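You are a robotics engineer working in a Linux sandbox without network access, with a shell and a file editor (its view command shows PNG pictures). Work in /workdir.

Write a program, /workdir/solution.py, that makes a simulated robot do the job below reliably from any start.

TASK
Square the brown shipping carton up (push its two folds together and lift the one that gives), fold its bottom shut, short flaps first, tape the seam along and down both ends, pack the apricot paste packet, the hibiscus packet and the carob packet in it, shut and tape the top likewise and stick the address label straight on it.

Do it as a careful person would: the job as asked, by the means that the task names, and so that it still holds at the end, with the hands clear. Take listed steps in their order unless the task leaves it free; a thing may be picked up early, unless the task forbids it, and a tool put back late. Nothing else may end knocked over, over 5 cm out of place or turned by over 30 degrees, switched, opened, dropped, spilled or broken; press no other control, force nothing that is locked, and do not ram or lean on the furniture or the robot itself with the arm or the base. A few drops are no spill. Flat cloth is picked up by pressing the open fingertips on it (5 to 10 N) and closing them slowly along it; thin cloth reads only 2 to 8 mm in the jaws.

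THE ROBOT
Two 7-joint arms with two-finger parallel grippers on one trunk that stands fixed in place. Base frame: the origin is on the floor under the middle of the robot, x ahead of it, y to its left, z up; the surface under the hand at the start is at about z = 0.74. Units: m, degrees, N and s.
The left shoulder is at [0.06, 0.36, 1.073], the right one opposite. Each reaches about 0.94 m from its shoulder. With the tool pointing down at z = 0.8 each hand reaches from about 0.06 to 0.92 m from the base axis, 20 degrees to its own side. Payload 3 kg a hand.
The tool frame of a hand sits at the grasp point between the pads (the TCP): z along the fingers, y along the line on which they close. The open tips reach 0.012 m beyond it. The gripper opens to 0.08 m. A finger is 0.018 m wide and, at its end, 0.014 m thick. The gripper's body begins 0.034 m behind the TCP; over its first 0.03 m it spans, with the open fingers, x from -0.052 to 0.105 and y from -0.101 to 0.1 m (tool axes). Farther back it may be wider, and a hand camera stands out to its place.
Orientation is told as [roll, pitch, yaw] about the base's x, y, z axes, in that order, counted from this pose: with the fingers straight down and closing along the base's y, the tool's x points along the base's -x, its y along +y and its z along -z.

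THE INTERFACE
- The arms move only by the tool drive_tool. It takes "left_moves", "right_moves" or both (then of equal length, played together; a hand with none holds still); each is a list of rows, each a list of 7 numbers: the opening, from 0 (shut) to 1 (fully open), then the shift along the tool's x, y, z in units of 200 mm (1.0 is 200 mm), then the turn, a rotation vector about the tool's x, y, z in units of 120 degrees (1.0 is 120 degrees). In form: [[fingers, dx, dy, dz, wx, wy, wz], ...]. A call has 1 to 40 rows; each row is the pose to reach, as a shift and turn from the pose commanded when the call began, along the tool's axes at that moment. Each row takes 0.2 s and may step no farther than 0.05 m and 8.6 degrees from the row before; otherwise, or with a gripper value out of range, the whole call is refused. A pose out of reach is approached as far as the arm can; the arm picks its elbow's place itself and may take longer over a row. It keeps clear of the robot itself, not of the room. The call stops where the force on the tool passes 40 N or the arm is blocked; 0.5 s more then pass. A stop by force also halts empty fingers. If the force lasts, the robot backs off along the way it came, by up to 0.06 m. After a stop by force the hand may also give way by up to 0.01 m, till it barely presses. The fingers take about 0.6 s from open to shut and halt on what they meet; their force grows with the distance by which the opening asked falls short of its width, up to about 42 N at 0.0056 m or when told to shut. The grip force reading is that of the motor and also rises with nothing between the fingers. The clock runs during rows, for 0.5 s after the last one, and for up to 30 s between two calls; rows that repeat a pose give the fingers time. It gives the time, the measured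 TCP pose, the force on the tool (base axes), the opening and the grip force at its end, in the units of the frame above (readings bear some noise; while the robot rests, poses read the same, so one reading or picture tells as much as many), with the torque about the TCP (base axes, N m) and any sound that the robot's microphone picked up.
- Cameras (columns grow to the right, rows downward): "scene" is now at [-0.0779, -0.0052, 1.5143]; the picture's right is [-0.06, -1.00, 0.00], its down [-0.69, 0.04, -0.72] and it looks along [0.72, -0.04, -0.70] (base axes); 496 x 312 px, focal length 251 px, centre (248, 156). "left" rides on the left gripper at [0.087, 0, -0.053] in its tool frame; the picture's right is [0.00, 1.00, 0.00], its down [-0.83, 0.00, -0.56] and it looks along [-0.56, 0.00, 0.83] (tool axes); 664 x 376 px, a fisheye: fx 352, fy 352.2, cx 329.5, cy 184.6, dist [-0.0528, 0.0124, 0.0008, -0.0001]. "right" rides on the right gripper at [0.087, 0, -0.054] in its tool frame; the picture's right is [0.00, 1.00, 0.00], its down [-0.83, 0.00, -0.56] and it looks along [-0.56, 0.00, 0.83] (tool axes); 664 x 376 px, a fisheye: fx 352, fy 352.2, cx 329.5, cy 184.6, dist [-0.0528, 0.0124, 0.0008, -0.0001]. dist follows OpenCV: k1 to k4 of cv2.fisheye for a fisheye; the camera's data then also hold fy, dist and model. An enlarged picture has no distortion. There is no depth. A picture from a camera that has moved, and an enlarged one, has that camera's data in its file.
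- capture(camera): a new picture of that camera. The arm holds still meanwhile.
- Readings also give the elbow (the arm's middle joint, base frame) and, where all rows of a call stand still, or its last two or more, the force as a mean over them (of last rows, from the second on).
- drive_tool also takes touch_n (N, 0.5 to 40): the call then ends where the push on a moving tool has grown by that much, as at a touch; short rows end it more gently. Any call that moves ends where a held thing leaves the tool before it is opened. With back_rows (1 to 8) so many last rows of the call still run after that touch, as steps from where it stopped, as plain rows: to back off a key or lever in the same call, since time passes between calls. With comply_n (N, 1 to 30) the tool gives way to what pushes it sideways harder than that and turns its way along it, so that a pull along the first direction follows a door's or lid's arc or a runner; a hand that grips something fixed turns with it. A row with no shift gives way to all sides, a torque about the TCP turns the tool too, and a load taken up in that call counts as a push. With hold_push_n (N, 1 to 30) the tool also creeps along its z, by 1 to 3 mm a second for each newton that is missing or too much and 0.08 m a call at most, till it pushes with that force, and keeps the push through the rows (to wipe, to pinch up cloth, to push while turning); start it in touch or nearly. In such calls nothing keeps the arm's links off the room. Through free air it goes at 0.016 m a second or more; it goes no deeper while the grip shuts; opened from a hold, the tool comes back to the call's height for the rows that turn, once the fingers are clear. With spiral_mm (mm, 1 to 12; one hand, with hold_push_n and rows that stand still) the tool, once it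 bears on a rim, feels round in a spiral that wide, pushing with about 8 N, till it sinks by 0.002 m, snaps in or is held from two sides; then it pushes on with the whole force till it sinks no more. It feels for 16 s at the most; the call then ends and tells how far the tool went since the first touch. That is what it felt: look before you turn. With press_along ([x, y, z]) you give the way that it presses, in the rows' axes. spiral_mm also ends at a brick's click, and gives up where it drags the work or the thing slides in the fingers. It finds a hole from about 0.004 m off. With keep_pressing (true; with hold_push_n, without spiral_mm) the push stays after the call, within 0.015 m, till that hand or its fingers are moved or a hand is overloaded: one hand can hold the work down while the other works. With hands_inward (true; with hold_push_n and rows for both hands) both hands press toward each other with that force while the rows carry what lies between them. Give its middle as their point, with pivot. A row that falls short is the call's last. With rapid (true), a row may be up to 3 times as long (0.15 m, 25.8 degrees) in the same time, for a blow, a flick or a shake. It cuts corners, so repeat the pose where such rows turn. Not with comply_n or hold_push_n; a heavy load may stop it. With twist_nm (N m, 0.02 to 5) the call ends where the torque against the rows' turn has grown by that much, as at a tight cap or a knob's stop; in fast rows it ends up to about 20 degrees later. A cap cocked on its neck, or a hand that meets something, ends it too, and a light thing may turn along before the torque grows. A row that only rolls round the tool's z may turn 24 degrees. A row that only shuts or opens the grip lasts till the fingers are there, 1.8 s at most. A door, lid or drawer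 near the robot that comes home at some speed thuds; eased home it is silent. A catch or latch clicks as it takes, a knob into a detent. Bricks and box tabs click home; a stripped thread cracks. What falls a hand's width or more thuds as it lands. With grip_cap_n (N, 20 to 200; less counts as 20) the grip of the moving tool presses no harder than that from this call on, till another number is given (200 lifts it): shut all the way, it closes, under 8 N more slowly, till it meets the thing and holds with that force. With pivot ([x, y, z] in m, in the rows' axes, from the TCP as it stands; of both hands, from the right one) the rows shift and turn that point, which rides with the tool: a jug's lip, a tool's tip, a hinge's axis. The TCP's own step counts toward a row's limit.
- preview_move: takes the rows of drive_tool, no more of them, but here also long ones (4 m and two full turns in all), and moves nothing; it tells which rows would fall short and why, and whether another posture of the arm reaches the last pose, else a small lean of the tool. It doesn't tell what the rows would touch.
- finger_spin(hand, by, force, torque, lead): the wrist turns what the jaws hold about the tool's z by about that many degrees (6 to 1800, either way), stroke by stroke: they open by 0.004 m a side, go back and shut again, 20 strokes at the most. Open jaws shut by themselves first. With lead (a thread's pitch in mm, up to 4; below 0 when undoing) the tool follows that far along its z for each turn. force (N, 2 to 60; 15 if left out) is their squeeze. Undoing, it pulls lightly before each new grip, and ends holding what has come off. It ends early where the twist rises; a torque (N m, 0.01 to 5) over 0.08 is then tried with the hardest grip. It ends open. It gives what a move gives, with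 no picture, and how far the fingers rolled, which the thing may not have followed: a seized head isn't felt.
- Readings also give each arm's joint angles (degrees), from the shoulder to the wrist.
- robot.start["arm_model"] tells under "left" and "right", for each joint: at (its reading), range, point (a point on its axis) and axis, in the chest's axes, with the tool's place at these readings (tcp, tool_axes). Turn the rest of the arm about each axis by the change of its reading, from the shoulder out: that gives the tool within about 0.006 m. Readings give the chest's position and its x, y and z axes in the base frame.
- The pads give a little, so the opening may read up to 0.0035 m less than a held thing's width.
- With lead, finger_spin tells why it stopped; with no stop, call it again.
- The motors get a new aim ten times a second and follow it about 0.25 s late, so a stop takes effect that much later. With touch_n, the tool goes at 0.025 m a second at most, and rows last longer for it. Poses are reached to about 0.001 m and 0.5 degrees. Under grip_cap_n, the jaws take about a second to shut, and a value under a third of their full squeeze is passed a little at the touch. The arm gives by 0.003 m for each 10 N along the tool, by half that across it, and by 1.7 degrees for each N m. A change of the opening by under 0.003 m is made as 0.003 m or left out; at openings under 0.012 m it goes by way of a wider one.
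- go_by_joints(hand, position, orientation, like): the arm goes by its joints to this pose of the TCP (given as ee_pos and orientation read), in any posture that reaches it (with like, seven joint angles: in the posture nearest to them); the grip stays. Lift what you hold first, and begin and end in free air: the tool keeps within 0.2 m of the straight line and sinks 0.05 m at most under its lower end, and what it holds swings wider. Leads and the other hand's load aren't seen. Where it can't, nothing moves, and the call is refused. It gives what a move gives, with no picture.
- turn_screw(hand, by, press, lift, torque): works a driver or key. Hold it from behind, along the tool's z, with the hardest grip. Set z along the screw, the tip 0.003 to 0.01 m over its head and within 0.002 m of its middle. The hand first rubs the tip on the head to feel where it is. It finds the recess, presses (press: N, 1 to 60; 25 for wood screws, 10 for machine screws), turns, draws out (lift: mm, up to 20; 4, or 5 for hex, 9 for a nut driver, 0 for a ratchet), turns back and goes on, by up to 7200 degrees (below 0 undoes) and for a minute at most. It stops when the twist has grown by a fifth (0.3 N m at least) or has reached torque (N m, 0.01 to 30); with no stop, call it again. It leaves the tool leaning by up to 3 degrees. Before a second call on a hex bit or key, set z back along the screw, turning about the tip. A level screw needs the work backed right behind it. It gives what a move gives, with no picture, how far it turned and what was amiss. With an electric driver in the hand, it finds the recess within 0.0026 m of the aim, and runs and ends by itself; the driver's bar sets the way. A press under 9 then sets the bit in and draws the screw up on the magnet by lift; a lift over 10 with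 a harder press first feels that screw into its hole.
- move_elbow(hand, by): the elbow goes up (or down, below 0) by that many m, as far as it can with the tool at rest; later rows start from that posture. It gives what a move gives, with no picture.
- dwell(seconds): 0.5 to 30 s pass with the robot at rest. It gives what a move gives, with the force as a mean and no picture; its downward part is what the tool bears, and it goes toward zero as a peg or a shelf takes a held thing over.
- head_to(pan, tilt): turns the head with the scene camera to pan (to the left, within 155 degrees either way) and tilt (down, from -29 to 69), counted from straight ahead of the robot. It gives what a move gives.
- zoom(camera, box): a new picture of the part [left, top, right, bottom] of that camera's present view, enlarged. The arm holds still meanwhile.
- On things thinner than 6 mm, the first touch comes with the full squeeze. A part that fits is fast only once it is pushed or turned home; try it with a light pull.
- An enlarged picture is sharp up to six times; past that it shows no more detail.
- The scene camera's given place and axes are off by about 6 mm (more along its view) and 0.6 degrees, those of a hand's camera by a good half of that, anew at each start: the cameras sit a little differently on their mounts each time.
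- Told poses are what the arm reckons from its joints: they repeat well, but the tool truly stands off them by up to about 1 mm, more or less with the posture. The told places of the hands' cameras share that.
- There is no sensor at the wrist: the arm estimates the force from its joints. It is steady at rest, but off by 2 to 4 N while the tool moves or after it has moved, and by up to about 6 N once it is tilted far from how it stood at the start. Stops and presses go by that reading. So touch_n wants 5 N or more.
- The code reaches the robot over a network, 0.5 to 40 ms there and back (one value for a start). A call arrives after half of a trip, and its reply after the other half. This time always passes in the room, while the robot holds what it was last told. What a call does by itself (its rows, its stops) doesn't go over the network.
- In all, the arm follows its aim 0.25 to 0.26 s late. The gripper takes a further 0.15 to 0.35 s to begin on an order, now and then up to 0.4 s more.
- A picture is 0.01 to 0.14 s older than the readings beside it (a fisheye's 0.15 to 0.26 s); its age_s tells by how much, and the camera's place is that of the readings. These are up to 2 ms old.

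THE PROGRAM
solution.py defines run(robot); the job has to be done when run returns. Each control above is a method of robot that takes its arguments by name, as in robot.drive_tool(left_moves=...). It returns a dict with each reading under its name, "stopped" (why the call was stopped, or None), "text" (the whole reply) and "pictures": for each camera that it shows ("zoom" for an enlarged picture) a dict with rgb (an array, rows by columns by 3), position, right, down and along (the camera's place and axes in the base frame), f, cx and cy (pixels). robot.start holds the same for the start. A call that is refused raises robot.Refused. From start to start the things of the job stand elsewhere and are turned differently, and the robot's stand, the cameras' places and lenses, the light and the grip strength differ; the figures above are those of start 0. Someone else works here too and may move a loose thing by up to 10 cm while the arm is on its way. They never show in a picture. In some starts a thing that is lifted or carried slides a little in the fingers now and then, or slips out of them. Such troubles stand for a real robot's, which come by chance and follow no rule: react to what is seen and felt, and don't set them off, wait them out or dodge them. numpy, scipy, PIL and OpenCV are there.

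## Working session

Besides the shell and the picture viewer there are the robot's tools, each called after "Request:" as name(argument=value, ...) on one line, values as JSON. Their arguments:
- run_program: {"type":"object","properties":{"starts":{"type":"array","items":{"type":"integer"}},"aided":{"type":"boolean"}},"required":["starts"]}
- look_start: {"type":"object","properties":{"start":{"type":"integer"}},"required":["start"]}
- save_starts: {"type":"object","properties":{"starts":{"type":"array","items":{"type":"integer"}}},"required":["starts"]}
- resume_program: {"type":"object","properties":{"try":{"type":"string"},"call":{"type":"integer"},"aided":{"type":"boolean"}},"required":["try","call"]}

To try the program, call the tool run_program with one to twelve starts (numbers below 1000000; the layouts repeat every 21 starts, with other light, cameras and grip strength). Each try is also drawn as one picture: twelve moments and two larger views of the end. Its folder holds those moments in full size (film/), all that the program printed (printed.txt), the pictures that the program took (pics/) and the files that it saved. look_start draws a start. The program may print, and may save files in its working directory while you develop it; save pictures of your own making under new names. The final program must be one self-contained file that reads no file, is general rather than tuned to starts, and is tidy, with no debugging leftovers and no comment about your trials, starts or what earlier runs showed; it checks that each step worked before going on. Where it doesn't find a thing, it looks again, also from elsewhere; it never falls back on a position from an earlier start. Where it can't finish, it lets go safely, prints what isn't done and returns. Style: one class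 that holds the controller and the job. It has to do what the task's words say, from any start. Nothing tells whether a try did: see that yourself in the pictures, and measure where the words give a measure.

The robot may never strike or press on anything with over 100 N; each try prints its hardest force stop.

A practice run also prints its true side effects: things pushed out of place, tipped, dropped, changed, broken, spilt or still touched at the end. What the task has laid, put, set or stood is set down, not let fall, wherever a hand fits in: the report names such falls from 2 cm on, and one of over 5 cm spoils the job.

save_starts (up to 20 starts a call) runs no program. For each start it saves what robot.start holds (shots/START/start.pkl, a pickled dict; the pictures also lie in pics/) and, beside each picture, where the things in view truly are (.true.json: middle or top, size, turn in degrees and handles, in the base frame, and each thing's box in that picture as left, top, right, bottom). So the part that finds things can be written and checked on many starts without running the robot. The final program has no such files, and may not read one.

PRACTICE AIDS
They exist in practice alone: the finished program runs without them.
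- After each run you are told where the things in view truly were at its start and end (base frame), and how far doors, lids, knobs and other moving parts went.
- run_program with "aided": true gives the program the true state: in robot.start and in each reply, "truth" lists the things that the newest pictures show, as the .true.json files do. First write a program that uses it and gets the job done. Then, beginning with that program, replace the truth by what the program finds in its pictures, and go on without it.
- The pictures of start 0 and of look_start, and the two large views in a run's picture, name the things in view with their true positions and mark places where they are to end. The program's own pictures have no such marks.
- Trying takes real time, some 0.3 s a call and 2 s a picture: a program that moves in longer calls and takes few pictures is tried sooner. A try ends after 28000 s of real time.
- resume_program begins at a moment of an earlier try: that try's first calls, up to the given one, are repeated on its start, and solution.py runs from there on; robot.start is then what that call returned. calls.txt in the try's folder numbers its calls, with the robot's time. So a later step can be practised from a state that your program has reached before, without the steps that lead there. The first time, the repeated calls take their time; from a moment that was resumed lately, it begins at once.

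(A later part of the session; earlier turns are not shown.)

```bash
cd /workdir; cat src/e_steps.py
```

```text
    # ---------------------------------------------------------------- the carton

    def squeeze(self, k):
        """How hard the hands press towards each other; k points to the left one."""
        return (self.reading("left", "wrist_force") - self.reading("right", "wrist_force")) @ k / 2

    def drag(self, places):
        """Presses on the flat carton and draws it along the table through the places.

        It follows a turn best under an upright hand whose fingertips are on one wall."""
        options = list(itertools.product(HANDS, (0, 90, 180, 270), (0, 25)))
        ways = [[pressing(hand, place, spin, lean) for place in places] for hand, spin, lean in options]
        way = ways[self.easiest([way[::2] for way in ways], dislikes=[spin % 180 / 30 + lean / 12 for _, spin, lean in options])]
        self.approach(moved(way[0], 0.025 * Z), *way[::2])
        self.move(way[0], step=0.003)
        self.move(*way, step=0.006, swing=3)
        self.move(moved(way[-1], 0.04 * Z), step=0.01)

    def see_tube(self, *guesses):
        """Measures the carton at any stage of being squared up and gives the angle of its short walls."""
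        self.park()
        if self.creased:
            *place, angle = self.see_carton(tube_model, *((*guess, angle) for guess in guesses for angle in (85, 45, 5)))
            self.places["carton"] = vec(*place)
            if angle > 4.5:
                return angle
        self.see_flat(*guesses)
        return 0

    def lay_out(self):
        """Moves the carton, unless it stands too high for that, to where both hands have room at its folds,
        looking at it after each part of a long turn. Gives the angle of its short walls."""
        angle = self.see_tube(self.places["carton"])
        goal = self.best_place(self.squaring_cost, range(-120, -74, 15))
        for _ in range(10):
            place = self.places["carton"]
            if angle > 50 or sum(self.squaring_cost(place)) < sum(self.squaring_cost(goal)) + 1.5 or near(place, goal, 0.005, 3):
                return angle
            stops = [stop for stop in self.route(place, goal) if abs(wrap(stop[2] - place[2])) < 50]
            self.drag(stops)
            angle = self.see_tube(stops[-1], stops[len(stops) // 2], place)
        raise RuntimeError("the flat carton did not come along")

    def squeeze_folds(self, fold, u):
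        """Pushes the folds together until the one that gives can be lifted, and tells how far that took."""
        free, push = self.squeeze(-u), 0.008
        for _ in range(6):
            self.move(fold(0, push), step=0.004)
            missing = 30 - self.squeeze(-u) + free
            if missing < 2:
                return push
            push += min(0.006, 0.00045 * missing)
        raise RuntimeError("the hands did not meet the carton's folds")

    def raise_walls(self, way, u):
        """A jolt stops the hands on the way; they then go on a little higher, or draw apart if it keeps happening."""
        for _ in range(3):
            with contextlib.suppress(RuntimeError):
                return self.move(*way, step=0.006)
            way = [moved(goal, 0.001 * Z) for goal in way if goal["right"][0][2] > self.aim["right"][0][2] or goal is way[-1]]
        self.move({**self.here("left", by=-0.07 * u), **self.here("right", by=0.06 * u)}, step=0.006, exact=False)
        raise RuntimeError("the short walls did not rise")

    def square_up(self):
        """Raises the short walls and bends them well past upright, as they spring back."""
        start = self.lay_out()
        place = self.places["carton"]
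        fold, u = functools.partial(folding, place, self.folder(place)[1]), heading(place[2])
        self.approach(moved(fold(start, -0.014), 0.04 * Z), fold(60, 0))
        self.lower(fold(start, -0.012))
        self.creased = True
        push = 0.011 if start else self.squeeze_folds(fold, u)
        arc = ((4, 1), (7, 0.94), (11, 0.7), (15, 0.47), (20, 0.3), (30, 0.18), *((angle, 0) for angle in (40, 50, 60, 68, 75, 80, 85, 90)))
        self.raise_walls([fold(angle, max(0.002, share * push), np.interp(angle, (50, 60, 75, 85), (0, 0.002, 0.002, 0.008)))
                          for angle, share in arc if angle > min(start - 3, 84)], u)
        self.withdraw("left", 0.05 * Z - 0.03 * u, 0.2 * Z - 0.05 * u)
        self.park("left")
        self.move(*(only("right", fold(angle, 0.002, 0.008 - (angle - 90) / 9000)) for angle in range(95, 141, 5)), step=0.008, exact=False)
        self.wait(6)
        self.move(*(only("right", fold(angle, 0, -0.001)) for angle in range(130, 79, -10)), step=0.012)
        self.withdraw("right", 0.03 * Z + 0.02 * u)
        angle = self.see_tube(place)
        if abs(angle - 90) > 14:
            raise RuntimeError("the carton did not stay square")
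        middle, u = frame(*self.places["carton"])
        self.box = vec(*(middle + u * (run_in(angle) - HALF_WIDE * (1 - cos(angle))))[:2], yaw_of(-u))

    def tumble(self, start, shape):
        """Takes the carton between the hands, turns its near side up and sets it down on the bench."""
        clamp = functools.partial(tumbling, start, self.bench, shape, self.tumbler(start, self.bench, shape, (35, 42, 50))[1])
        self.approach(*(clamp(*point) for point in TUMBLE_WAY))
        free = self.squeeze(heading(start[2]))
        self.move(clamp(0, -0.005), step=0.004)
        if self.squeeze(heading(start[2])) - free < 4:
            raise RuntimeError("the hands did not meet the carton's sides")
        self.move(*(clamp(f, -0.005, 0.015) for f in np.linspace(0, 1, 16)), step=0.02)
        self.move(clamp(1, -0.005, 0.0005), step=0.004)
        self.move(*(clamp(*point) for point in TUMBLE_WAY[-2:]), step=0.005)

    def stand_up(self):
        self.tumble(self.box, TUBE_UP)
        self.see_box(self.bench, 0, 0)

    def turn_over(self):
        self.tumble(self.box + 90 * Z, BOX_OVER)
        self.tumble(self.bench, BOX_UP)
        self.rim = LOW_RIM
        self.see_box(self.bench + 90 * Z, 0, 0)

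    def bring(self, goal, sides):
        """Slides the standing carton to a place by one of the flaps on the given sides, unless it is there or they are all down."""
        self.see_box(self.box, *self.bends)
        for _ in range(3):
            start, (short, long) = self.box, self.bends
            if near(start, goal, 0.015, 5, 180) or long > 25:
                self.box = vec(*start[:2], goal[2] + wrap(start[2] - goal[2], 180))
                return
            ways = [sliding(hand, start, end, self.rim, side, long if side % 180 else short, camera)
                    for end in (goal, goal + 180 * Z) if abs(wrap(end[2] - start[2])) < 120
                    for hand in HANDS for side in sides for camera in (1, -1)]
            before, around, *way, after = ways[self.easiest([[*way[::2], self.hover(way[-1], 1.07)] for way in ways])]
            self.approach(before, *way[::2], after)
            self.move(around, moved(way[0], jaws=0.8), step=0.01)
            self.move(way[0], rest=5, grip_cap_n=200)
            self.move(*way, step=0.015, swing=5)
            self.move(moved(way[-1], jaws=0.6), rest=3)
            self.move(after, step=0.02, exact=False)
            self.see_box(goal, short, long)
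        raise RuntimeError("the carton did not come along")

    def spread_flaps(self, place, half):
        push = functools.partial(spreading, place, half)
        self.approach(moved(push(-16), 0.05 * Z), push(90))
        self.move(*(push(bend) for bend in (-16, *range(0, 91, 15))), step=0.008)
        self.wait(4)
        self.move(*(push(bend) for bend in (75, 60, 45, 30, 15)), step=0.015)
        self.move(moved(push(15), 0.08 * Z))

    def open_long_flaps(self):
        self.bring(self.bench + 90 * Z, (0, 180))
        self.spread_flaps(self.box - 90 * Z, HALF_WIDE)
        self.see_box(self.box, self.bends[0], -45)
        if self.bends[1] > -25:
            raise RuntimeError("the long flaps did not stay open")

    def open_short_flaps(self):
        self.bring(self.berth, (0, 180))
        self.spread_flaps(self.box, HALF_LONG)
        self.see_box(self.box, -45, self.bends[1])
        if self.bends[0] > -25:
            raise RuntimeError("the short flaps did not stay open")

    def fold_short_flaps(self):
        self.bring(self.bench if self.rim == HIGH_RIM else self.berth, (90, 270))
        push = functools.partial(tucking, self.box, self.rim)
        self.approach(push(-0.075, 0.022, 0.2), push(0.038, 0))
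        self.move(push(-0.05, 0.024, 0.2), push(-0.03, 0.038, 0.6), push(-0.008, 0.045), push(0.02, 0.04), push(0.033, 0.025),
                  push(0.038, 0.005), push(0.038, -0.01), push(0.034, -0.022), push(0.026 - 0.003 * (self.rim == HIGH_RIM), -0.027), step=0.006)
        self.wait(10)
        self.move(push(0.035, 0.04), step=0.012)
        self.move(push(-0.02, 0.1))
        self.see_box(self.box, 80, self.bends[1])
        if self.bends[0] < 45:
            raise RuntimeError("the short flaps did not stay down")

    def fold_long_flaps(self):
        """A short flap that stands up a little would jam the long ones, so where there is room one hand holds it down at first."""
        self.bring(self.dock, (90, 270))
        place = self.box
        push = functools.partial(closing, place, self.rim)
        outside, way = push(-70, 0.08), [push(bend) for bend in range(-45, 76, 15)]
        if self.bends[1] < -30:
            holder, folder = sorted(HANDS, key=lambda hand: self.trouble(holding(hand, self.box)))
            hold = functools.partial(holding, holder, self.box)
            self.approach({**outside, **hold(0, 0.07)}, {**way[6], **hold()}, outside, push(90))
            self.move(hold(), step=0.008)
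            self.move(*(only(folder, goal) for goal in way[:7]), step=0.007)
            self.move(hold(0.03, 0.065), moved(only(holder, outside), 0.05 * Z), only(holder, outside), step=0.02)
            way[:6] = [{**goal, **only(folder, way[6])} for goal in way[:6]]
        else:
            self.approach(outside, push(90))
        self.move(*way, push(90), step=0.007)
        self.wait(10)
        self.move(*(push(bend) for bend in (75, 60, 45, 30)), step=0.012)
        self.see_box(self.box, 90, 50)
        if self.bends[1] < 35 or not near(self.box, place, 0.018, 8):
            raise RuntimeError("the long flaps did not stay down")

    # ---------------------------------------------------------------- things in the hand

    def take(self, name, grasps, widths, force):
        """Closes the left hand on a thing and gives the goals that lift it."""
        if self.load:
            self.put_back()
        over, *down, goal, raised, lifted = self.reach_for(name, grasps)
        self.move(over, step=0.015, swing=5)
        self.move(*down, step=0.01, touch_n=10)
        self.move(goal, rest=5, grip_cap_n=force)
        if not widths[0] < self.reading("left", "opening") < widths[1]:
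            raise RuntimeError(f"the jaws missed the {name}")
        self.load = name
        self.homes.setdefault(name, (goal, lifted))
        return raised, lifted

    def check_load(self):
        if self.reading("left", "opening") < 0.015:
            raise RuntimeError(f"the {self.load} has slipped out")

    def check_gun(self, seated):
        """Gives the angle by which the gun has drooped since it was taken, if that is small."""
        self.check_load()
        droop = self.see_droop() - seated
        if abs(droop) > 7.5:
            raise RuntimeError("the tape gun has slid in the jaws")
        return max(0, droop - 1)

    def put_back(self):
        """Sets what the left hand holds down where it was first taken from; if it has slid, it meets the table early."""
        goal, lifted = self.homes[self.load]
        self.approach(lifted, goal, height=1.13)
        with contextlib.suppress(RuntimeError):
            self.move(moved(goal, 0.003 * Z), step=0.008, swing=5, touch_n=14)
        self.load = None
        self.move(self.here("left", jaws=0.8), rest=3, exact=False)
        self.move(self.here("left", back=0.08), exact=False)

    def pack(self, name):
        if name in self.places:
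            self.park("right")
            self.move(*self.take(name, lambda place: packet_grasps(place, PACKETS[name][3]), (0.024, 0.058), 20), step=0.008)
            self.rise("left", height=0.98)
            self.check_load()
            self.measure_box(self.box, *self.bends)
            goal = packing(self.box, *SLOTS[name])
            self.approach(moved(goal, 0.18 * Z), goal, height=0.98)
            self.move(moved(goal, 0.08 * Z))
            self.move(goal, step=0.008)
            self.check_load()
            self.load = None
            del self.places[name]
            self.move(moved(goal, jaws=0.76), rest=4)
            self.withdraw("left", 0.05 * Z, step=0.015)
            self.withdraw("left", 0.15 * Z)

    # ---------------------------------------------------------------- the tape

    def steady(self, top, options, points, spring=0):
        """Holds the carton down with the right hand, clear of the gun at the given points. On flaps that stand up
        the hand twists by spring as they go down, so that the fingertips ride on them without turning the carton."""
        left = self.sweep("left", [taping(self.box, top, *point) for point in points], gun=True, start=self.reading("left", "joint angles"))[1]
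        s, spin, lean, camera = self.steadier(self.box, top, options, left)[1]
        way = [moved(steadying(self.box, top, s, spin - spring * min(1, h / 0.03) ** 2, lean, camera, 1 - spring / 60 * max(0, 1 - (h / 0.03) ** 2)), h * Z)
               for h in (0.06, 0.03, 0.024, 0.016, 0.008, 0)]
        self.approach(moved(way[0], 0.02 * Z - 0.1 * heading(self.box[2] + 90)), way[-1], height=top + 0.14)
        self.move(way[0])
        free = self.reading("right", "wrist_force")[2]
        self.move(*way, step=0.005, swing=2)
        for depth in (0.005, 0.008, 0.011, 0.014, 0.017, 0.02):
            self.move(moved(way[-1], -depth * Z), step=0.006)
            if self.reading("right", "wrist_force")[2] - free > 14:
                return
        raise RuntimeError("the right hand did not meet the carton's top")

    def let_go(self):
        self.withdraw("right", 0.03 * Z, step=0.01)
        self.withdraw("right", 0.05 * Z - 0.16 * heading(self.box[2] + 90))

    def tape(self):
        """Tapes the seam that is on top, unless the flaps are held down already."""
        top = self.rim + (BOARD if self.rim == HIGH_RIM else 0.0005)
        self.see_box(self.box, *self.bends)
        if not self.taped:
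            lift, seated = self.take("tape gun", gun_grasps, (0.015, 0.028), 200), self.see_droop()
            self.move(*lift, step=0.008)
            self.check_gun(seated)
            self.rise("left", height=1.13)
            self.swing_to("left", *(taping(self.box, top, *point) for point in self.gun_way))
            self.steady(top, AHEAD_OF_GUN, self.gun_way[:5], 11)
            if not near(self.see_carton(lambda *place: box_model(self.rim)(*place, 90, 90), self.box), self.box, 0.015, 6):
                raise RuntimeError("the carton has moved")
            self.run_tape(self.box, top, self.check_gun(seated))
            self.taped = True
            self.park("right")
            self.put_back()
            self.see_box(self.box, 90, 90)
        self.taped = False
        if self.bends[1] < 62:
            raise RuntimeError("the tape does not hold the flaps down")

    def run_tape(self, place, top, droop):
        """Rolls the gun up the near end, along the seam and down the far end, and tips it there to cut the tape."""
        radius, leg, t = 0.0125, 0.038, heading(place[2])
        n, end, off, width = left_of(t), HALF_LONG + BOARD + radius, np.zeros(3), self.reading("left", "opening")

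        def gun(*point):
            return moved(taping(place, top, *point, droop=droop), off)

        def roll(*points):
            self.move(*(gun(*point) for point in points), step=0.003, exact=False)

        def astray(*point):
            """How far the roller really stands from a point."""
            (p, R), (p0, R0, _) = self.pose("left"), taping(place, top, *point, droop=droop)["left"]
            return p - p0 + (R - R0) @ GUN_AXES.T @ (ROLLER - GRIP)

        def pried(by=0.00025):
            return self.reading("left", "opening") > width + by

        def tape_wall(s, begin, finish, lean):
            """Presses the roller on an end and rolls it along, telling whether the tape ran.
            The push prises a weak grip open; on the far end the hand then leans on as far as its wrist allows."""
            roll((s, begin, lean))
            side, lever = np.sign(s), gun(s, 0, lean)["left"][0][2] - off[2] - top
            free, twist, self.sounds = self.reading("left", "torque") @ n, 0, ""
            for _ in range(20):
                force = side * (free - self.reading("left", "torque") @ n) / lever
                if force > 7.8 or pried(0.005) or "rip" in self.sounds and (force > 5.4 or pried(0.0007 if side > 0 else 0.0001)):
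                    break
                if side > 0 and pried() and self.reading("left", "joint angles")[6] < JOINT_HIGH[6] - 7:
                    twist += 3
                else:
                    off[:] -= side * t * 0.001 * np.clip(5.8 - force, 0.8, 3)
                roll((s, begin, lean, 0, twist))
            off[:] -= t * 0.002 * (side > 0 and pried())
            roll((s, finish, lean, 0, twist), (s, finish, lean))
            return "rip" in self.sounds

        def press_top(point):
            for _ in range(8):
                roll(point)
                missing = 8.3 - (self.reading("left", "wrist_force")[2] - unloaded)
                off[2] -= 0.0003 * missing * (abs(missing) > 1.5)
                if missing < (4 if pried() else 2):
                    return
            raise RuntimeError("the roller did not find the carton's top")

        self.move(gun(*self.gun_way[1]), gun(*self.gun_way[2]), gun(-0.14, -leg, -37), step=0.02)
        off[:], unloaded, far = -0.005 * t, np.clip(self.reading("left", "wrist_force")[2], -6, -3), self.gun_way[-1][2]
        if not tape_wall(-end, -leg, -0.004, -37):
            self.move(gun(*self.gun_way[2]), step=0.005)
            raise RuntimeError("the tape did not catch")
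        off[:] = t * (astray(-end, 0, -37) @ t)
        roll((-end - 0.001, 0.004, -34), (-end + 0.005, radius + 0.003, -29), (-0.1, radius + 0.004, -25))
        press_top((-0.1, radius, -25))
        roll((-0.075, radius, -25))
        self.let_go()
        for s, lean in ((-0.045, -10), (-0.015, 5), (0.015, 20), (0.045, 35), (0.075, 50), (0.098, 50)):
            press_top((s, radius, lean))
        self.steady(top, BEHIND_GUN, self.gun_way[6:])
        off[2] = astray(0, radius, 50)[2]
        roll((0.104, radius, 50), (end - 0.005, radius + 0.002, 50), (end + 0.009, 0.004, 50), (end + 0.009, -0.012, far))
        off[:] += 0.009 * t
        stuck = tape_wall(end, -0.012, -leg - 0.006, far)
        off[:] += 0.004 * t
        roll((end, -leg - 0.006, far))
        self.move(gun(end, -leg - 0.006, 36), swing=2, exact=False)
        self.move(gun(end + 0.035, -leg, 36), step=0.004, exact=False)
        self.move(gun(end + 0.035, 0.05, 36), step=0.01, exact=False)
        self.let_go()
        self.move(gun(end, 0.13, 20))
        if not stuck or "snap" not in self.sounds:
            raise RuntimeError("the tape was not cut" if stuck else "the tape did not stick to the far end")

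    # ---------------------------------------------------------------- the label

    def peel_label(self):
        """Takes the label by its free end and lifts it off the feeder."""
        before, goal, raised, lifted = self.reach_for("label", label_grasps)
        d = heading(self.places["label"][2])
        self.move(before, step=0.02)
        self.move(moved(goal, jaws=0.8), step=0.008)
        self.move(goal, rest=5, grip_cap_n=200)
        self.move(moved(goal, 0.002 * d + 0.015 * Z), moved(goal, 0.012 * d + 0.04 * Z), raised, lifted, step=0.005)
        self.load, self.homes["label"] = "label", (goal, lifted)
        self.park()
        if self.see_label(label_model, self.places["label"], FEEDER)[0] > LIKE:
            self.load = None
            raise RuntimeError("the label stayed on the feeder")

    def stick_label(self):
        """Lays the label beside the seam, its far edge first, slides the jaws off its near end and presses it on."""
        if self.load:
            self.see_box(self.box, 90, 90)
        centre, t = frame(*self.box)
        place = vec(*(centre - 0.004 * t - 0.022 * left_of(t))[:2], self.box[2])
        way, dab = [labelling(place, slope) for slope in range(45, -1, -9)], functools.partial(dabbing, place)
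        if self.load:
            self.approach(moved(way[0], 0.05 * Z), *way, dab(0.038, 0))
            self.move(moved(way[0], 0.008 * Z), step=0.015)
            self.load = None
            self.move(*way, step=0.003)
            self.move(moved(way[-1], 0.002 * Z, jaws=0.16), rest=3)
            self.withdraw("right", 0.008 * Z - 0.031 * t, step=0.004)
            self.move(dab(-0.045, 0.02), step=0.012)
        else:
            self.approach(dab(-0.038, 0.04), dab(0.038, 0))
        for s in (-0.038, 0, 0.038):
            self.move(dab(s, 0.008), dab(s, -0.003), dab(s, -0.003), dab(s, 0.008), step=0.012)
        self.park()
        like, found = self.see_label(stuck_label_model, place, WALL + BOARD)
        if like < LIKE or not near(found, place, 0.025, 7):
            raise RuntimeError("the label does not lie straight on the top")

    # ---------------------------------------------------------------- the job

    def find_carton(self):
        self.find_table([(picture, self.tint[camera], self.blind(camera), None) for camera, picture in self.robot.start["pictures"].items()])
        self.choose_parks()
        self.survey("carton")

    def find_things(self):
        """Finds the rest, the tray being under the packets, and chooses the places for the work."""
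        self.survey("label", "tape gun", *PACKETS)
        a, b = max(itertools.combinations([self.places[name] for name in PACKETS], 2), key=lambda ends: math.dist(ends[0][:2], ends[1][:2]))
        self.places["tray"] = vec(*(a + b)[:2] / 2, yaw_of(b - a))
        self.bench = self.best_place(self.bench_cost, (90, 105, 75, 120))
        self.berth = self.best_place(self.berth_cost, (90, 105, 75, 120))
        for lean in (60, 52):
            self.gun_way = gun_way(lean)
            self.dock = self.best_place(self.dock_cost, (25, 10, 40))
            if sum(self.dock_cost(self.dock)) < 10:
                break

    def back_off(self):
        """Takes the hands out of the way and puts down what the left one holds; the label stays in the right."""
        self.wait(2)
        for hand, (p, _, jaws) in self.here(*HANDS).items():
            if math.dist(self.pose(hand)[0], p) > 0.03:
                self.aim[hand] = (*self.pose(hand), jaws)
        if self.load == "tape gun" and self.aim["right"][0][2] < 1.0:
            self.withdraw("right", 0.04 * Z, step=0.01)
            self.let_go()
            self.park("right")
        if self.load not in (None, "label"):
            if self.reading("left", "opening") > 0.015:
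                self.put_back()
            self.load = None
        for hand in HANDS:
            if self.aim[hand][0][2] < 1.05:
                self.move(self.here(hand, jaws=0.0 if self.load else max(0.6, self.aim[hand][2])), rest=3)
                self.move(self.here(hand, back=0.03), step=0.01, exact=False)
        self.park()

    def steps(self):
        return [("find the carton", self.find_carton), ("measure the carton", self.measure_flat),
                ("find the other things", self.find_things), ("square the carton up", self.square_up),
                ("stand it on its top", self.stand_up), ("fold the bottom's short flaps", self.fold_short_flaps),
                ("fold the bottom's long flaps", self.fold_long_flaps), ("tape the bottom", self.tape), ("turn the carton over", self.turn_over),
                ("open the long flaps", self.open_long_flaps), ("open the short flaps", self.open_short_flaps),
                *((f"pack the {name}", functools.partial(self.pack, name)) for name in PACKETS),
                ("fold the top's short flaps", self.fold_short_flaps), ("fold the top's long flaps", self.fold_long_flaps),
                ("tape the top", self.tape), ("peel the label off", self.peel_label), ("stick the label on", self.stick_label)]

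    def attempt(self, what, step):
        """Tries a step a few times, backing off after each failure, and tells whether it worked."""
        for _ in range(4):
            try:
                step()
                return True
            except (RuntimeError, self.robot.Refused) as reason:
                print(f"Could not {what}: {reason}")
            for _ in range(2):
                with contextlib.suppress(RuntimeError, self.robot.Refused):
                    self.back_off()
                    break
        return False

    def work(self):
        steps = self.steps()
        while steps and self.attempt(*steps[0]):
            del steps[0]
        if self.load:
            with contextlib.suppress(RuntimeError, self.robot.Refused):
                self.put_back()
                self.park()
        print("Not done: " + "; ".join(what for what, _ in steps) if steps else "The carton is packed, taped and labelled.")
```

Request:
run_program(starts=[1,4,16,14,12,15,18,2,9,10,5,0], aided=true)

```text
start 1: the program ran to its end; ended at 1362 s after 644 calls; force stops 1, the hardest at 40 N; side effects: none; picture: runs/092_start1/film.png
truly, at the start (base frame, m): brown shipping carton middle [0.64, 0.334, 0.742], turned 55.0 degrees; apricot paste packet middle [0.452, 0.559, 0.759], turned -117.0 degrees; brown shipping carton inside top [0.677, 0.308, 0.813], turned 55.0 degrees; hibiscus packet middle [0.376, 0.597, 0.764], turned -117.0 degrees; carob packet middle [0.3, 0.635, 0.762], turned -117.0 degrees; address label middle [0.802, 0.165, 0.815], turned -59.0 degrees; packet tray middle [0.376, 0.597, 0.746], turned 153.0 degrees; brown shipping carton left top flap middle [0.553, 0.352, 0.748], turned to 0.0 degrees (shut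 90.0, open 0.0); brown shipping carton front top flap middle [0.57, 0.383, 0.742], turned to 0.0 degrees (shut 90.0, open 0.0); brown shipping carton back top flap middle [0.649, 0.498, 0.751], turned to 0.0 degrees (shut 90.0, open 0.0); brown shipping carton left wall middle [0.62, 0.305, 0.748], turned to 2.0 degrees (shut 90.0, open 0.0); brown shipping carton left bottom flap middle [0.688, 0.258, 0.748], turned to 0.0 degrees (shut 90.0, open 0.0); red tape gun middle [0.501, 0.777, 0.769], turned -51.0 degrees; label feeder middle [0.825, 0.178, 0.777], turned -59.0 degrees; brown shipping carton back wall middle [0.72, 0.449, 0.751], turned to 178.0 degrees (shut 90.0, open 0.0)
truly, at the end (base frame, m): brown shipping carton middle [0.595, 0.381, 0.792], turned 8.0 degrees; address label middle [0.607, 0.287, 0.845], turned -81.0 degrees; brown shipping carton back top flap middle [0.613, 0.274, 0.843], turned to 90.2 degrees (shut 90.0, open 0.0); brown shipping carton right top flap middle [0.677, 0.319, 0.839], turned to 90.0 degrees (shut 90.0, open 0.0); brown shipping carton front top flap middle [0.6, 0.345, 0.843], turned to 90.3 degrees (shut 90.0, open 0.0); brown shipping carton back wall middle [0.618, 0.239, 0.792], turned to 91.7 degrees (shut 90.0, open 0.0); brown shipping carton right wall middle [0.712, 0.325, 0.792], turned to 88.3 degrees (shut 90.0, open 0.0); brown shipping carton left top flap middle [0.536, 0.301, 0.839], turned to 90.0 degrees (shut 90.0, open 0.0); brown shipping carton left wall middle [0.501, 0.295, 0.792], turned to 88.3 degrees (shut 90.0, open 0.0); label feeder middle [0.827, 0.175, 0.777], turned -57.0 degrees; packet tray middle [0.355, 0.598, 0.746], turned 148.0 degrees; red tape gun middle [0.511, 0.766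, 0.769], turned -49.0 degrees
truly, parts that move: brown shipping carton left top flap turns from 90 (shut) to 0 (open) degrees: 0 at the start, -88.3 to 140.9 on the way, 90 at the end; brown shipping carton front top flap turns from 90 (shut) to 0 (open) degrees: 0 at the start, -86.6 to 90.3 on the way, 90.3 at the end; brown shipping carton back top flap turns from 90 (shut) to 0 (open) degrees: 0 at the start, -87 to 90.3 on the way, 90.2 at the end; brown shipping carton left wall turns from 90 (shut) to 0 (open) degrees: 2 at the start, 2 to 135 on the way, 88.3 at the end; brown shipping carton left bottom flap turns from 90 (shut) to 0 (open) degrees: 0 at the start, -0.3 to 150.4 on the way, 89.7 at the end; brown shipping carton back wall turns from 90 (shut) to 0 (open) degrees: 178 at the start, 45 to 178 on the way, 91.7 at the end; brown shipping carton front bottom flap turns from 90 (shut) to 0 (open) degrees: 0 at the start, 0 to 90.4 on the way, 90 at the end; brown shipping carton back bottom flap turns from 90 (shut) to 0 (open) degrees: 0 at the start, -0.1 to 90.3 on the way, 90 at the end
Could not square the carton up: stopped in row 18 (left hand): the force on the tool passed its limit at 40 N (the readings are from after the stop); the commanded pose is now the measured one
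Could not stick the label on: the right hand fell short of its goal
Could not stick the label on: the right hand fell short of its goal
GAVE UP 18 stick the label on the right hand fell short of its goal

start 4: the program ran to its end; ended at 1171 s after 559 calls; force stops 0; side effects: none; picture: runs/092_start4/film.png
truly, at the start (base frame, m): brown shipping carton middle [0.562, 0.435, 0.742], turned -45.0 degrees; apricot paste packet middle [0.277, 0.714, 0.759], turned 42.0 degrees; brown shipping carton inside top [0.53, 0.404, 0.813], turned -45.0 degrees; hibiscus packet middle [0.334, 0.651, 0.764], turned 42.0 degrees; carob packet middle [0.391, 0.588, 0.762], turned 42.0 degrees; address label middle [0.824, 0.167, 0.815], turned -58.0 degrees; brown shipping carton left bottom flap middle [0.479, 0.402, 0.748], turned to 0.0 degrees (shut 90.0, open 0.0); packet tray middle [0.334, 0.651, 0.746], turned -48.0 degrees; brown shipping carton left wall middle [0.537, 0.46, 0.748], turned to 2.0 degrees (shut 90.0, open 0.0); brown shipping carton front bottom flap middle [0.501, 0.374, 0.742], turned to 0.0 degrees (shut 90.0, open 0.0); brown shipping carton left top flap middle [0.595, 0.519, 0.748], turned to 0.0 degrees (shut 90.0, open 0.0); brown shipping carton front top flap middle [0.623, 0.497, 0.742], turned to 0.0 degrees (shut 90.0, open 0.0); red tape gun middle [0.459, 0.831, 0.769], turned -59.0 degrees; brown shipping carton back bottom flap middle [0.6, 0.275, 0.751], turned to 0.0 degrees (shut 90.0, open 0.0); brown shipping carton right bottom flap middle [0.628, 0.253, 0.744], turned to -0.0 degrees (shut 90.0, open 0.0); brown shipping carton back wall middle [0.661, 0.337, 0.751], turned to 178.0 degrees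 (shut 90.0, open 0.0)
truly, at the end (base frame, m): brown shipping carton middle [0.597, 0.381, 0.792], turned 7.0 degrees; address label middle [0.603, 0.285, 0.845], turned -84.0 degrees; brown shipping carton back top flap middle [0.61, 0.274, 0.843], turned to 90.3 degrees (shut 90.0, open 0.0); brown shipping carton right top flap middle [0.676, 0.318, 0.839], turned to 90.0 degrees (shut 90.0, open 0.0); brown shipping carton front top flap middle [0.601, 0.346, 0.843], turned to 90.3 degrees (shut 90.0, open 0.0); brown shipping carton back wall middle [0.614, 0.238, 0.792], turned to 90.4 degrees (shut 90.0, open 0.0); brown shipping carton right wall middle [0.712, 0.322, 0.792], turned to 89.6 degrees (shut 90.0, open 0.0); brown shipping carton left top flap middle [0.535, 0.301, 0.839], turned to 90.0 degrees (shut 90.0, open 0.0); brown shipping carton left wall middle [0.5, 0.297, 0.792], turned to 89.6 degrees (shut 90.0, open 0.0); label feeder middle [0.846, 0.18, 0.777], turned -58.0 degrees; packet tray middle [0.334, 0.651, 0.746], turned -48.0 degrees; parcel leaflet middle [0.91, 0.614, 0.873], turned -55.0 degrees; red tape gun middle [0.466, 0.819, 0.769], turned -57.0 degrees
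truly, parts that move: brown shipping carton left bottom flap turns from 90 (shut) to 0 (open) degrees: 0 at the start, 0 to 146.7 on the way, 89.7 at the end; brown shipping carton left wall turns from 90 (shut) to 0 (open) degrees: 2 at the start, 2 to 135 on the way, 89.6 at the end; brown shipping carton front bottom flap turns from 90 (shut) to 0 (open) degrees: 0 at the start, 0 to 90.3 on the way, 90 at the end; brown shipping carton left top flap turns from 90 (shut) to 0 (open) degrees: 0 at the start, -88.6 to 132.7 on the way, 90 at the end; brown shipping carton front top flap turns from 90 (shut) to 0 (open) degrees: 0 at the start, -87.2 to 90.3 on the way, 90.3 at the end; brown shipping carton back bottom flap turns from 90 (shut) to 0 (open) degrees: 0 at the start, -0.2 to 90.3 on the way, 90 at the end; brown shipping carton right bottom flap turns from 90 (shut) to 0 (open) degrees: -0 at the start, -0 to 148.2 on the way, 89.7 at the end; brown shipping carton back wall turns from 90 (shut) to 0 (open) degrees: 178 at the start, 45 to 178 on the way, 90.4 at the end
Could not stick the label on: the right hand fell short of its goal
Could not stick the label on: the right hand fell short of its goal
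GAVE UP 18 stick the label on the right hand fell short of its goal

start 16: the program ran to its end; ended at 1165 s after 565 calls; force stops 0; side effects: none; picture: runs/092_start16/film.png
truly, at the start (base frame, m): brown shipping carton middle [0.587, 0.387, 0.742], turned -44.0 degrees; apricot paste packet middle [0.299, 0.68, 0.759], turned 39.0 degrees; brown shipping carton inside top [0.555, 0.355, 0.813], turned -44.0 degrees; hibiscus packet middle [0.353, 0.614, 0.764], turned 39.0 degrees; carob packet middle [0.407, 0.548, 0.762], turned 39.0 degrees; address label middle [0.802, 0.111, 0.815], turned -32.0 degrees; brown shipping carton left bottom flap middle [0.504, 0.353, 0.748], turned to 0.0 degrees (shut 90.0, open 0.0); brown shipping carton front bottom flap middle [0.526, 0.325, 0.742], turned to 0.0 degrees (shut 90.0, open 0.0); brown shipping carton left wall middle [0.561, 0.412, 0.748], turned to 2.0 degrees (shut 90.0, open 0.0); packet tray middle [0.353, 0.614, 0.746], turned -51.0 degrees; brown shipping carton left top flap middle [0.619, 0.471, 0.748], turned to 0.0 degrees (shut 90.0, open 0.0); brown shipping carton front top flap middle [0.647, 0.449, 0.742], turned to 0.0 degrees (shut 90.0, open 0.0); brown shipping carton back bottom flap middle [0.626, 0.228, 0.751], turned to 0.0 degrees (shut 90.0, open 0.0); brown shipping carton right bottom flap middle [0.654, 0.206, 0.744], turned to -0.0 degrees (shut 90.0, open 0.0); brown shipping carton back wall middle [0.687, 0.289, 0.751], turned to 178.0 degrees (shut 90.0, open 0.0); red tape gun middle [0.484, 0.776, 0.769], turned -45.0 degrees
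truly, at the end (base frame, m): brown shipping carton middle [0.613, 0.257, 0.792], turned -174.0 degrees; address label middle [0.6, 0.305, 0.845], turned -84.0 degrees; brown shipping carton front top flap middle [0.609, 0.293, 0.843], turned to 90.2 degrees (shut 90.0, open 0.0); brown shipping carton left top flap middle [0.673, 0.334, 0.839], turned to 89.9 degrees (shut 90.0, open 0.0); brown shipping carton back top flap middle [0.595, 0.364, 0.843], turned to 90.2 degrees (shut 90.0, open 0.0); brown shipping carton right top flap middle [0.531, 0.322, 0.839], turned to 89.9 degrees (shut 90.0, open 0.0); brown shipping carton left wall middle [0.708, 0.34, 0.792], turned to 87.5 degrees (shut 90.0, open 0.0); brown shipping carton back wall middle [0.591, 0.399, 0.792], turned to 92.5 degrees (shut 90.0, open 0.0); brown shipping carton right wall middle [0.496, 0.317, 0.792], turned to 87.5 degrees (shut 90.0, open 0.0); label feeder middle [0.817, 0.133, 0.777], turned -32.0 degrees; packet tray middle [0.353, 0.614, 0.746], turned -51.0 degrees; parcel leaflet middle [0.911, 0.62, 0.873], turned -37.0 degrees; red tape gun middle [0.494, 0.772, 0.769], turned -43.0 degrees
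truly, parts that move: brown shipping carton left bottom flap turns from 90 (shut) to 0 (open) degrees: 0 at the start, 0 to 154.6 on the way, 89.7 at the end; brown shipping carton front bottom flap turns from 90 (shut) to 0 (open) degrees: 0 at the start, -1.5 to 90.4 on the way, 90 at the end; brown shipping carton left wall turns from 90 (shut) to 0 (open) degrees: 2 at the start, 2 to 135 on the way, 87.5 at the end; brown shipping carton left top flap turns from 90 (shut) to 0 (open) degrees: 0 at the start, -90.2 to 140.2 on the way, 89.9 at the end; brown shipping carton front top flap turns from 90 (shut) to 0 (open) degrees: 0 at the start, -89.6 to 90.3 on the way, 90.2 at the end; brown shipping carton back bottom flap turns from 90 (shut) to 0 (open) degrees: 0 at the start, -1.5 to 90.4 on the way, 90 at the end; brown shipping carton right bottom flap turns from 90 (shut) to 0 (open) degrees: -0 at the start, -0 to 142.9 on the way, 89.7 at the end; brown shipping carton back wall turns from 90 (shut) to 0 (open) degrees: 178 at the start, 45 to 178 on the way, 92.5 at the end
Could not stick the label on: the right hand fell short of its goal
Could not stick the label on: the right hand fell short of its goal
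GAVE UP 18 stick the label on the right hand fell short of its goal

start 14: the program ran to its end; ended at 1039 s after 506 calls; force stops 0; side effects: none; picture: runs/092_start14/film.png
truly, at the start (base frame, m): brown shipping carton middle [0.697, 0.092, 0.742], turned -78.0 degrees; apricot paste packet middle [0.686, 0.349, 0.759], turned 171.0 degrees; brown shipping carton inside top [0.653, 0.083, 0.813], turned -78.0 degrees; hibiscus packet middle [0.699, 0.433, 0.764], turned 171.0 degrees; carob packet middle [0.712, 0.517, 0.762], turned 171.0 degrees; address label middle [0.66, -0.321, 0.815], turned -56.0 degrees; brown shipping carton back bottom flap middle [0.641, -0.062, 0.751], turned to 0.0 degrees (shut 90.0, open 0.0); brown shipping carton back wall middle [0.725, -0.045, 0.751], turned to 178.0 degrees (shut 90.0, open 0.0); label feeder middle [0.681, -0.306, 0.777], turned -56.0 degrees; brown shipping carton front bottom flap middle [0.612, 0.075, 0.742], turned to 0.0 degrees (shut 90.0, open 0.0); brown shipping carton left bottom flap middle [0.609, 0.11, 0.748], turned to 0.0 degrees (shut 90.0, open 0.0); packet tray middle [0.699, 0.433, 0.746], turned 81.0 degrees; brown shipping carton back top flap middle [0.81, -0.027, 0.751], turned to 0.0 degrees (shut 90.0, open 0.0); brown shipping carton left wall middle [0.69, 0.127, 0.748], turned to 2.0 degrees (shut 90.0, open 0.0); brown shipping carton front top flap middle [0.781, 0.11, 0.742], turned to 0.0 degrees (shut 90.0, open 0.0); brown shipping carton left top flap middle [0.77, 0.144, 0.748], turned to 0.0 degrees (shut 90.0, open 0.0)
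truly, at the end (base frame, m): brown shipping carton middle [0.721, -0.075, 0.792], turned -154.0 degrees; address label middle [0.69, -0.035, 0.845], turned -66.0 degrees; label feeder middle [0.681, -0.306, 0.777], turned -56.0 degrees; packet tray middle [0.699, 0.433, 0.746], turned 81.0 degrees
truly, parts that move: brown shipping carton back bottom flap turns from 90 (shut) to 0 (open) degrees: 0 at the start, 0 to 90.3 on the way, 90 at the end; brown shipping carton back wall turns from 90 (shut) to 0 (open) degrees: 178 at the start, 45 to 178 on the way, 90.9 at the end; brown shipping carton front bottom flap turns from 90 (shut) to 0 (open) degrees: 0 at the start, -0.1 to 90.4 on the way, 90 at the end; brown shipping carton left bottom flap turns from 90 (shut) to 0 (open) degrees: 0 at the start, 0 to 145.4 on the way, 89.7 at the end; brown shipping carton back top flap turns from 90 (shut) to 0 (open) degrees: 0 at the start, -86.7 to 90.4 on the way, 90.2 at the end; brown shipping carton left wall turns from 90 (shut) to 0 (open) degrees: 2 at the start, 2 to 135 on the way, 89.1 at the end; brown shipping carton front top flap turns from 90 (shut) to 0 (open) degrees: 0 at the start, -86.9 to 90.3 on the way, 90.2 at the end; brown shipping carton left top flap turns from 90 (shut) to 0 (open) degrees: 0 at the start, -88 to 136.6 on the way, 89.9 at the end
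The carton is packed, taped and labelled.

start 12: the program ran to its end; ended at 846 s after 427 calls; force stops 0; side effects: parcel gun is still touched; picture: runs/092_start12/film.png
truly, at the start (base frame, m): brown shipping carton middle [0.715, -0.007, 0.742], turned -110.0 degrees; apricot paste packet middle [0.677, 0.433, 0.759], turned 6.0 degrees; brown shipping carton inside top [0.673, 0.008, 0.813], turned -110.0 degrees; hibiscus packet middle [0.686, 0.349, 0.764], turned 6.0 degrees; carob packet middle [0.695, 0.264, 0.762], turned 6.0 degrees; address label middle [0.648, -0.343, 0.815], turned -91.0 degrees; brown shipping carton back wall middle [0.667, -0.139, 0.751], turned to 178.0 degrees (shut 90.0, open 0.0); brown shipping carton back bottom flap middle [0.586, -0.109, 0.751], turned to 0.0 degrees (shut 90.0, open 0.0); brown shipping carton right bottom flap middle [0.578, -0.143, 0.744], turned to -0.0 degrees (shut 90.0, open 0.0); brown shipping carton back top flap middle [0.748, -0.168, 0.751], turned to 0.0 degrees (shut 90.0, open 0.0); packet tray middle [0.686, 0.349, 0.746], turned -84.0 degrees; label feeder middle [0.674, -0.344, 0.777], turned -91.0 degrees; brown shipping carton front bottom flap middle [0.634, 0.022, 0.742], turned to 0.0 degrees (shut 90.0, open 0.0); brown shipping carton left wall middle [0.727, 0.026, 0.748], turned to 2.0 degrees (shut 90.0, open 0.0); brown shipping carton front top flap middle [0.796, -0.037, 0.742], turned to 0.0 degrees (shut 90.0, open 0.0); brown shipping carton left bottom flap middle [0.65, 0.054, 0.748], turned to 0.0 degrees (shut 90.0, open 0.0)
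truly, at the end (base frame, m): brown shipping carton middle [0.656, 0.054, 0.861], turned -154.0 degrees; apricot paste packet middle [0.677, 0.433, 0.759], turned 6.0 degrees; brown shipping carton inside top [0.688, -0.01, 0.906], turned -154.0 degrees; hibiscus packet middle [0.686, 0.349, 0.764], turned 6.0 degrees; carob packet middle [0.695, 0.264, 0.762], turned 6.0 degrees; address label middle [0.648, -0.343, 0.815], turned -91.0 degrees; red tape gun middle [0.776, 0.026, 1.186], turned -168.0 degrees; brown shipping carton back bottom flap middle [0.7, -0.044, 0.912], turned to 90.3 degrees (shut 90.0, open 0.0); brown shipping carton back wall middle [0.716, -0.076, 0.861], turned to 91.5 degrees (shut 90.0, open 0.0); brown shipping carton right bottom flap middle [0.622, -0.043, 0.908], turned to 90.0 degrees (shut 90.0, open 0.0); brown shipping carton right wall middle [0.59, -0.059, 0.861], turned to 88.5 degrees (shut 90.0, open 0.0); brown shipping carton front bottom flap middle [0.672, 0.022, 0.912], turned to 90.3 degrees (shut 90.0, open 0.0); brown shipping carton back top flap middle [0.716, -0.076, 0.775], turned to 0.4 degrees (shut 90.0, open 0.0); label feeder middle [0.674, -0.344, 0.777], turned -91.0 degrees; brown shipping carton right top flap middle [0.59, -0.058, 0.779], turned to -0.0 degrees (shut 90.0, open 0.0); brown shipping carton front top flap middle [0.656, 0.053, 0.775], turned to 1.2 degrees (shut 90.0, open 0.0)
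truly, parts that move: brown shipping carton back wall turns from 90 (shut) to 0 (open) degrees: 178 at the start, 45 to 178 on the way, 91.5 at the end; brown shipping carton back bottom flap turns from 90 (shut) to 0 (open) degrees: 0 at the start, 0 to 90.3 on the way, 90.3 at the end; brown shipping carton right bottom flap turns from 90 (shut) to 0 (open) degrees: -0 at the start, -0 to 143.8 on the way, 90 at the end; brown shipping carton back top flap turns from 90 (shut) to 0 (open) degrees: 0 at the start, 0 to 2.1 on the way, 0.4 at the end; brown shipping carton front bottom flap turns from 90 (shut) to 0 (open) degrees: 0 at the start, -0.2 to 90.3 on the way, 90.3 at the end; brown shipping carton left wall turns from 90 (shut) to 0 (open) degrees: 2 at the start, 2 to 135 on the way, 88.5 at the end; brown shipping carton front top flap turns from 90 (shut) to 0 (open) degrees: 0 at the start, 0 to 2.2 on the way, 1.2 at the end; brown shipping carton left bottom flap turns from 90 (shut) to 0 (open) degrees: 0 at the start, 0 to 145.8 on the way, 90 at the end
Could not tape the bottom: the tape did not stick to the far end
Could not tape the bottom: the tape did not stick to the far end
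GAVE UP 7 tape the bottom the tape did not stick to the far end

start 15: the program ran to its end; ended at 1353 s after 677 calls; force stops 0; side effects: parcel gun is still touched; picture: runs/092_start15/film.png
truly, at the start (base frame, m): brown shipping carton middle [0.7, 0.03, 0.742], turned -87.0 degrees; apricot paste packet middle [0.661, 0.418, 0.759], turned 16.0 degrees; brown shipping carton inside top [0.656, 0.027, 0.813], turned -87.0 degrees; hibiscus packet middle [0.685, 0.337, 0.764], turned 16.0 degrees; carob packet middle [0.709, 0.255, 0.762], turned 16.0 degrees; address label middle [0.645, -0.434, 0.815], turned -66.0 degrees; brown shipping carton back bottom flap middle [0.622, -0.115, 0.751], turned to 0.0 degrees (shut 90.0, open 0.0); packet tray middle [0.685, 0.337, 0.746], turned -74.0 degrees; brown shipping carton back wall middle [0.709, -0.11, 0.751], turned to 178.0 degrees (shut 90.0, open 0.0); brown shipping carton left bottom flap middle [0.616, 0.06, 0.748], turned to 0.0 degrees (shut 90.0, open 0.0); brown shipping carton front bottom flap middle [0.614, 0.025, 0.742], turned to 0.0 degrees (shut 90.0, open 0.0); brown shipping carton left wall middle [0.698, 0.065, 0.748], turned to 2.0 degrees (shut 90.0, open 0.0); label feeder middle [0.668, -0.424, 0.777], turned -66.0 degrees; brown shipping carton back top flap middle [0.795, -0.105, 0.751], turned to 0.0 degrees (shut 90.0, open 0.0); brown shipping carton left top flap middle [0.78, 0.07, 0.748], turned to 0.0 degrees (shut 90.0, open 0.0); red tape gun middle [0.89, 0.296, 0.769], turned -96.0 degrees
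truly, at the end (base frame, m): brown shipping carton middle [0.654, 0.035, 0.792], turned 25.0 degrees; address label middle [0.645, -0.434, 0.815], turned -66.0 degrees; red tape gun middle [0.775, 0.004, 1.115], turned -3.0 degrees; brown shipping carton back top flap middle [0.702, -0.062, 0.843], turned to 90.3 degrees (shut 90.0, open 0.0); brown shipping carton back wall middle [0.717, -0.094, 0.792], turned to 90.9 degrees (shut 90.0, open 0.0); brown shipping carton left top flap middle [0.621, -0.06, 0.839], turned to 90.0 degrees (shut 90.0, open 0.0); brown shipping carton left wall middle [0.589, -0.076, 0.792], turned to 89.1 degrees (shut 90.0, open 0.0); brown shipping carton front top flap middle [0.669, 0.003, 0.843], turned to 90.3 degrees (shut 90.0, open 0.0); brown shipping carton right top flap middle [0.75, 0.001, 0.839], turned to 90.0 degrees (shut 90.0, open 0.0); label feeder middle [0.668, -0.424, 0.777], turned -66.0 degrees; parcel leaflet middle [1.055, -0.141, 0.873], turned -97.0 degrees
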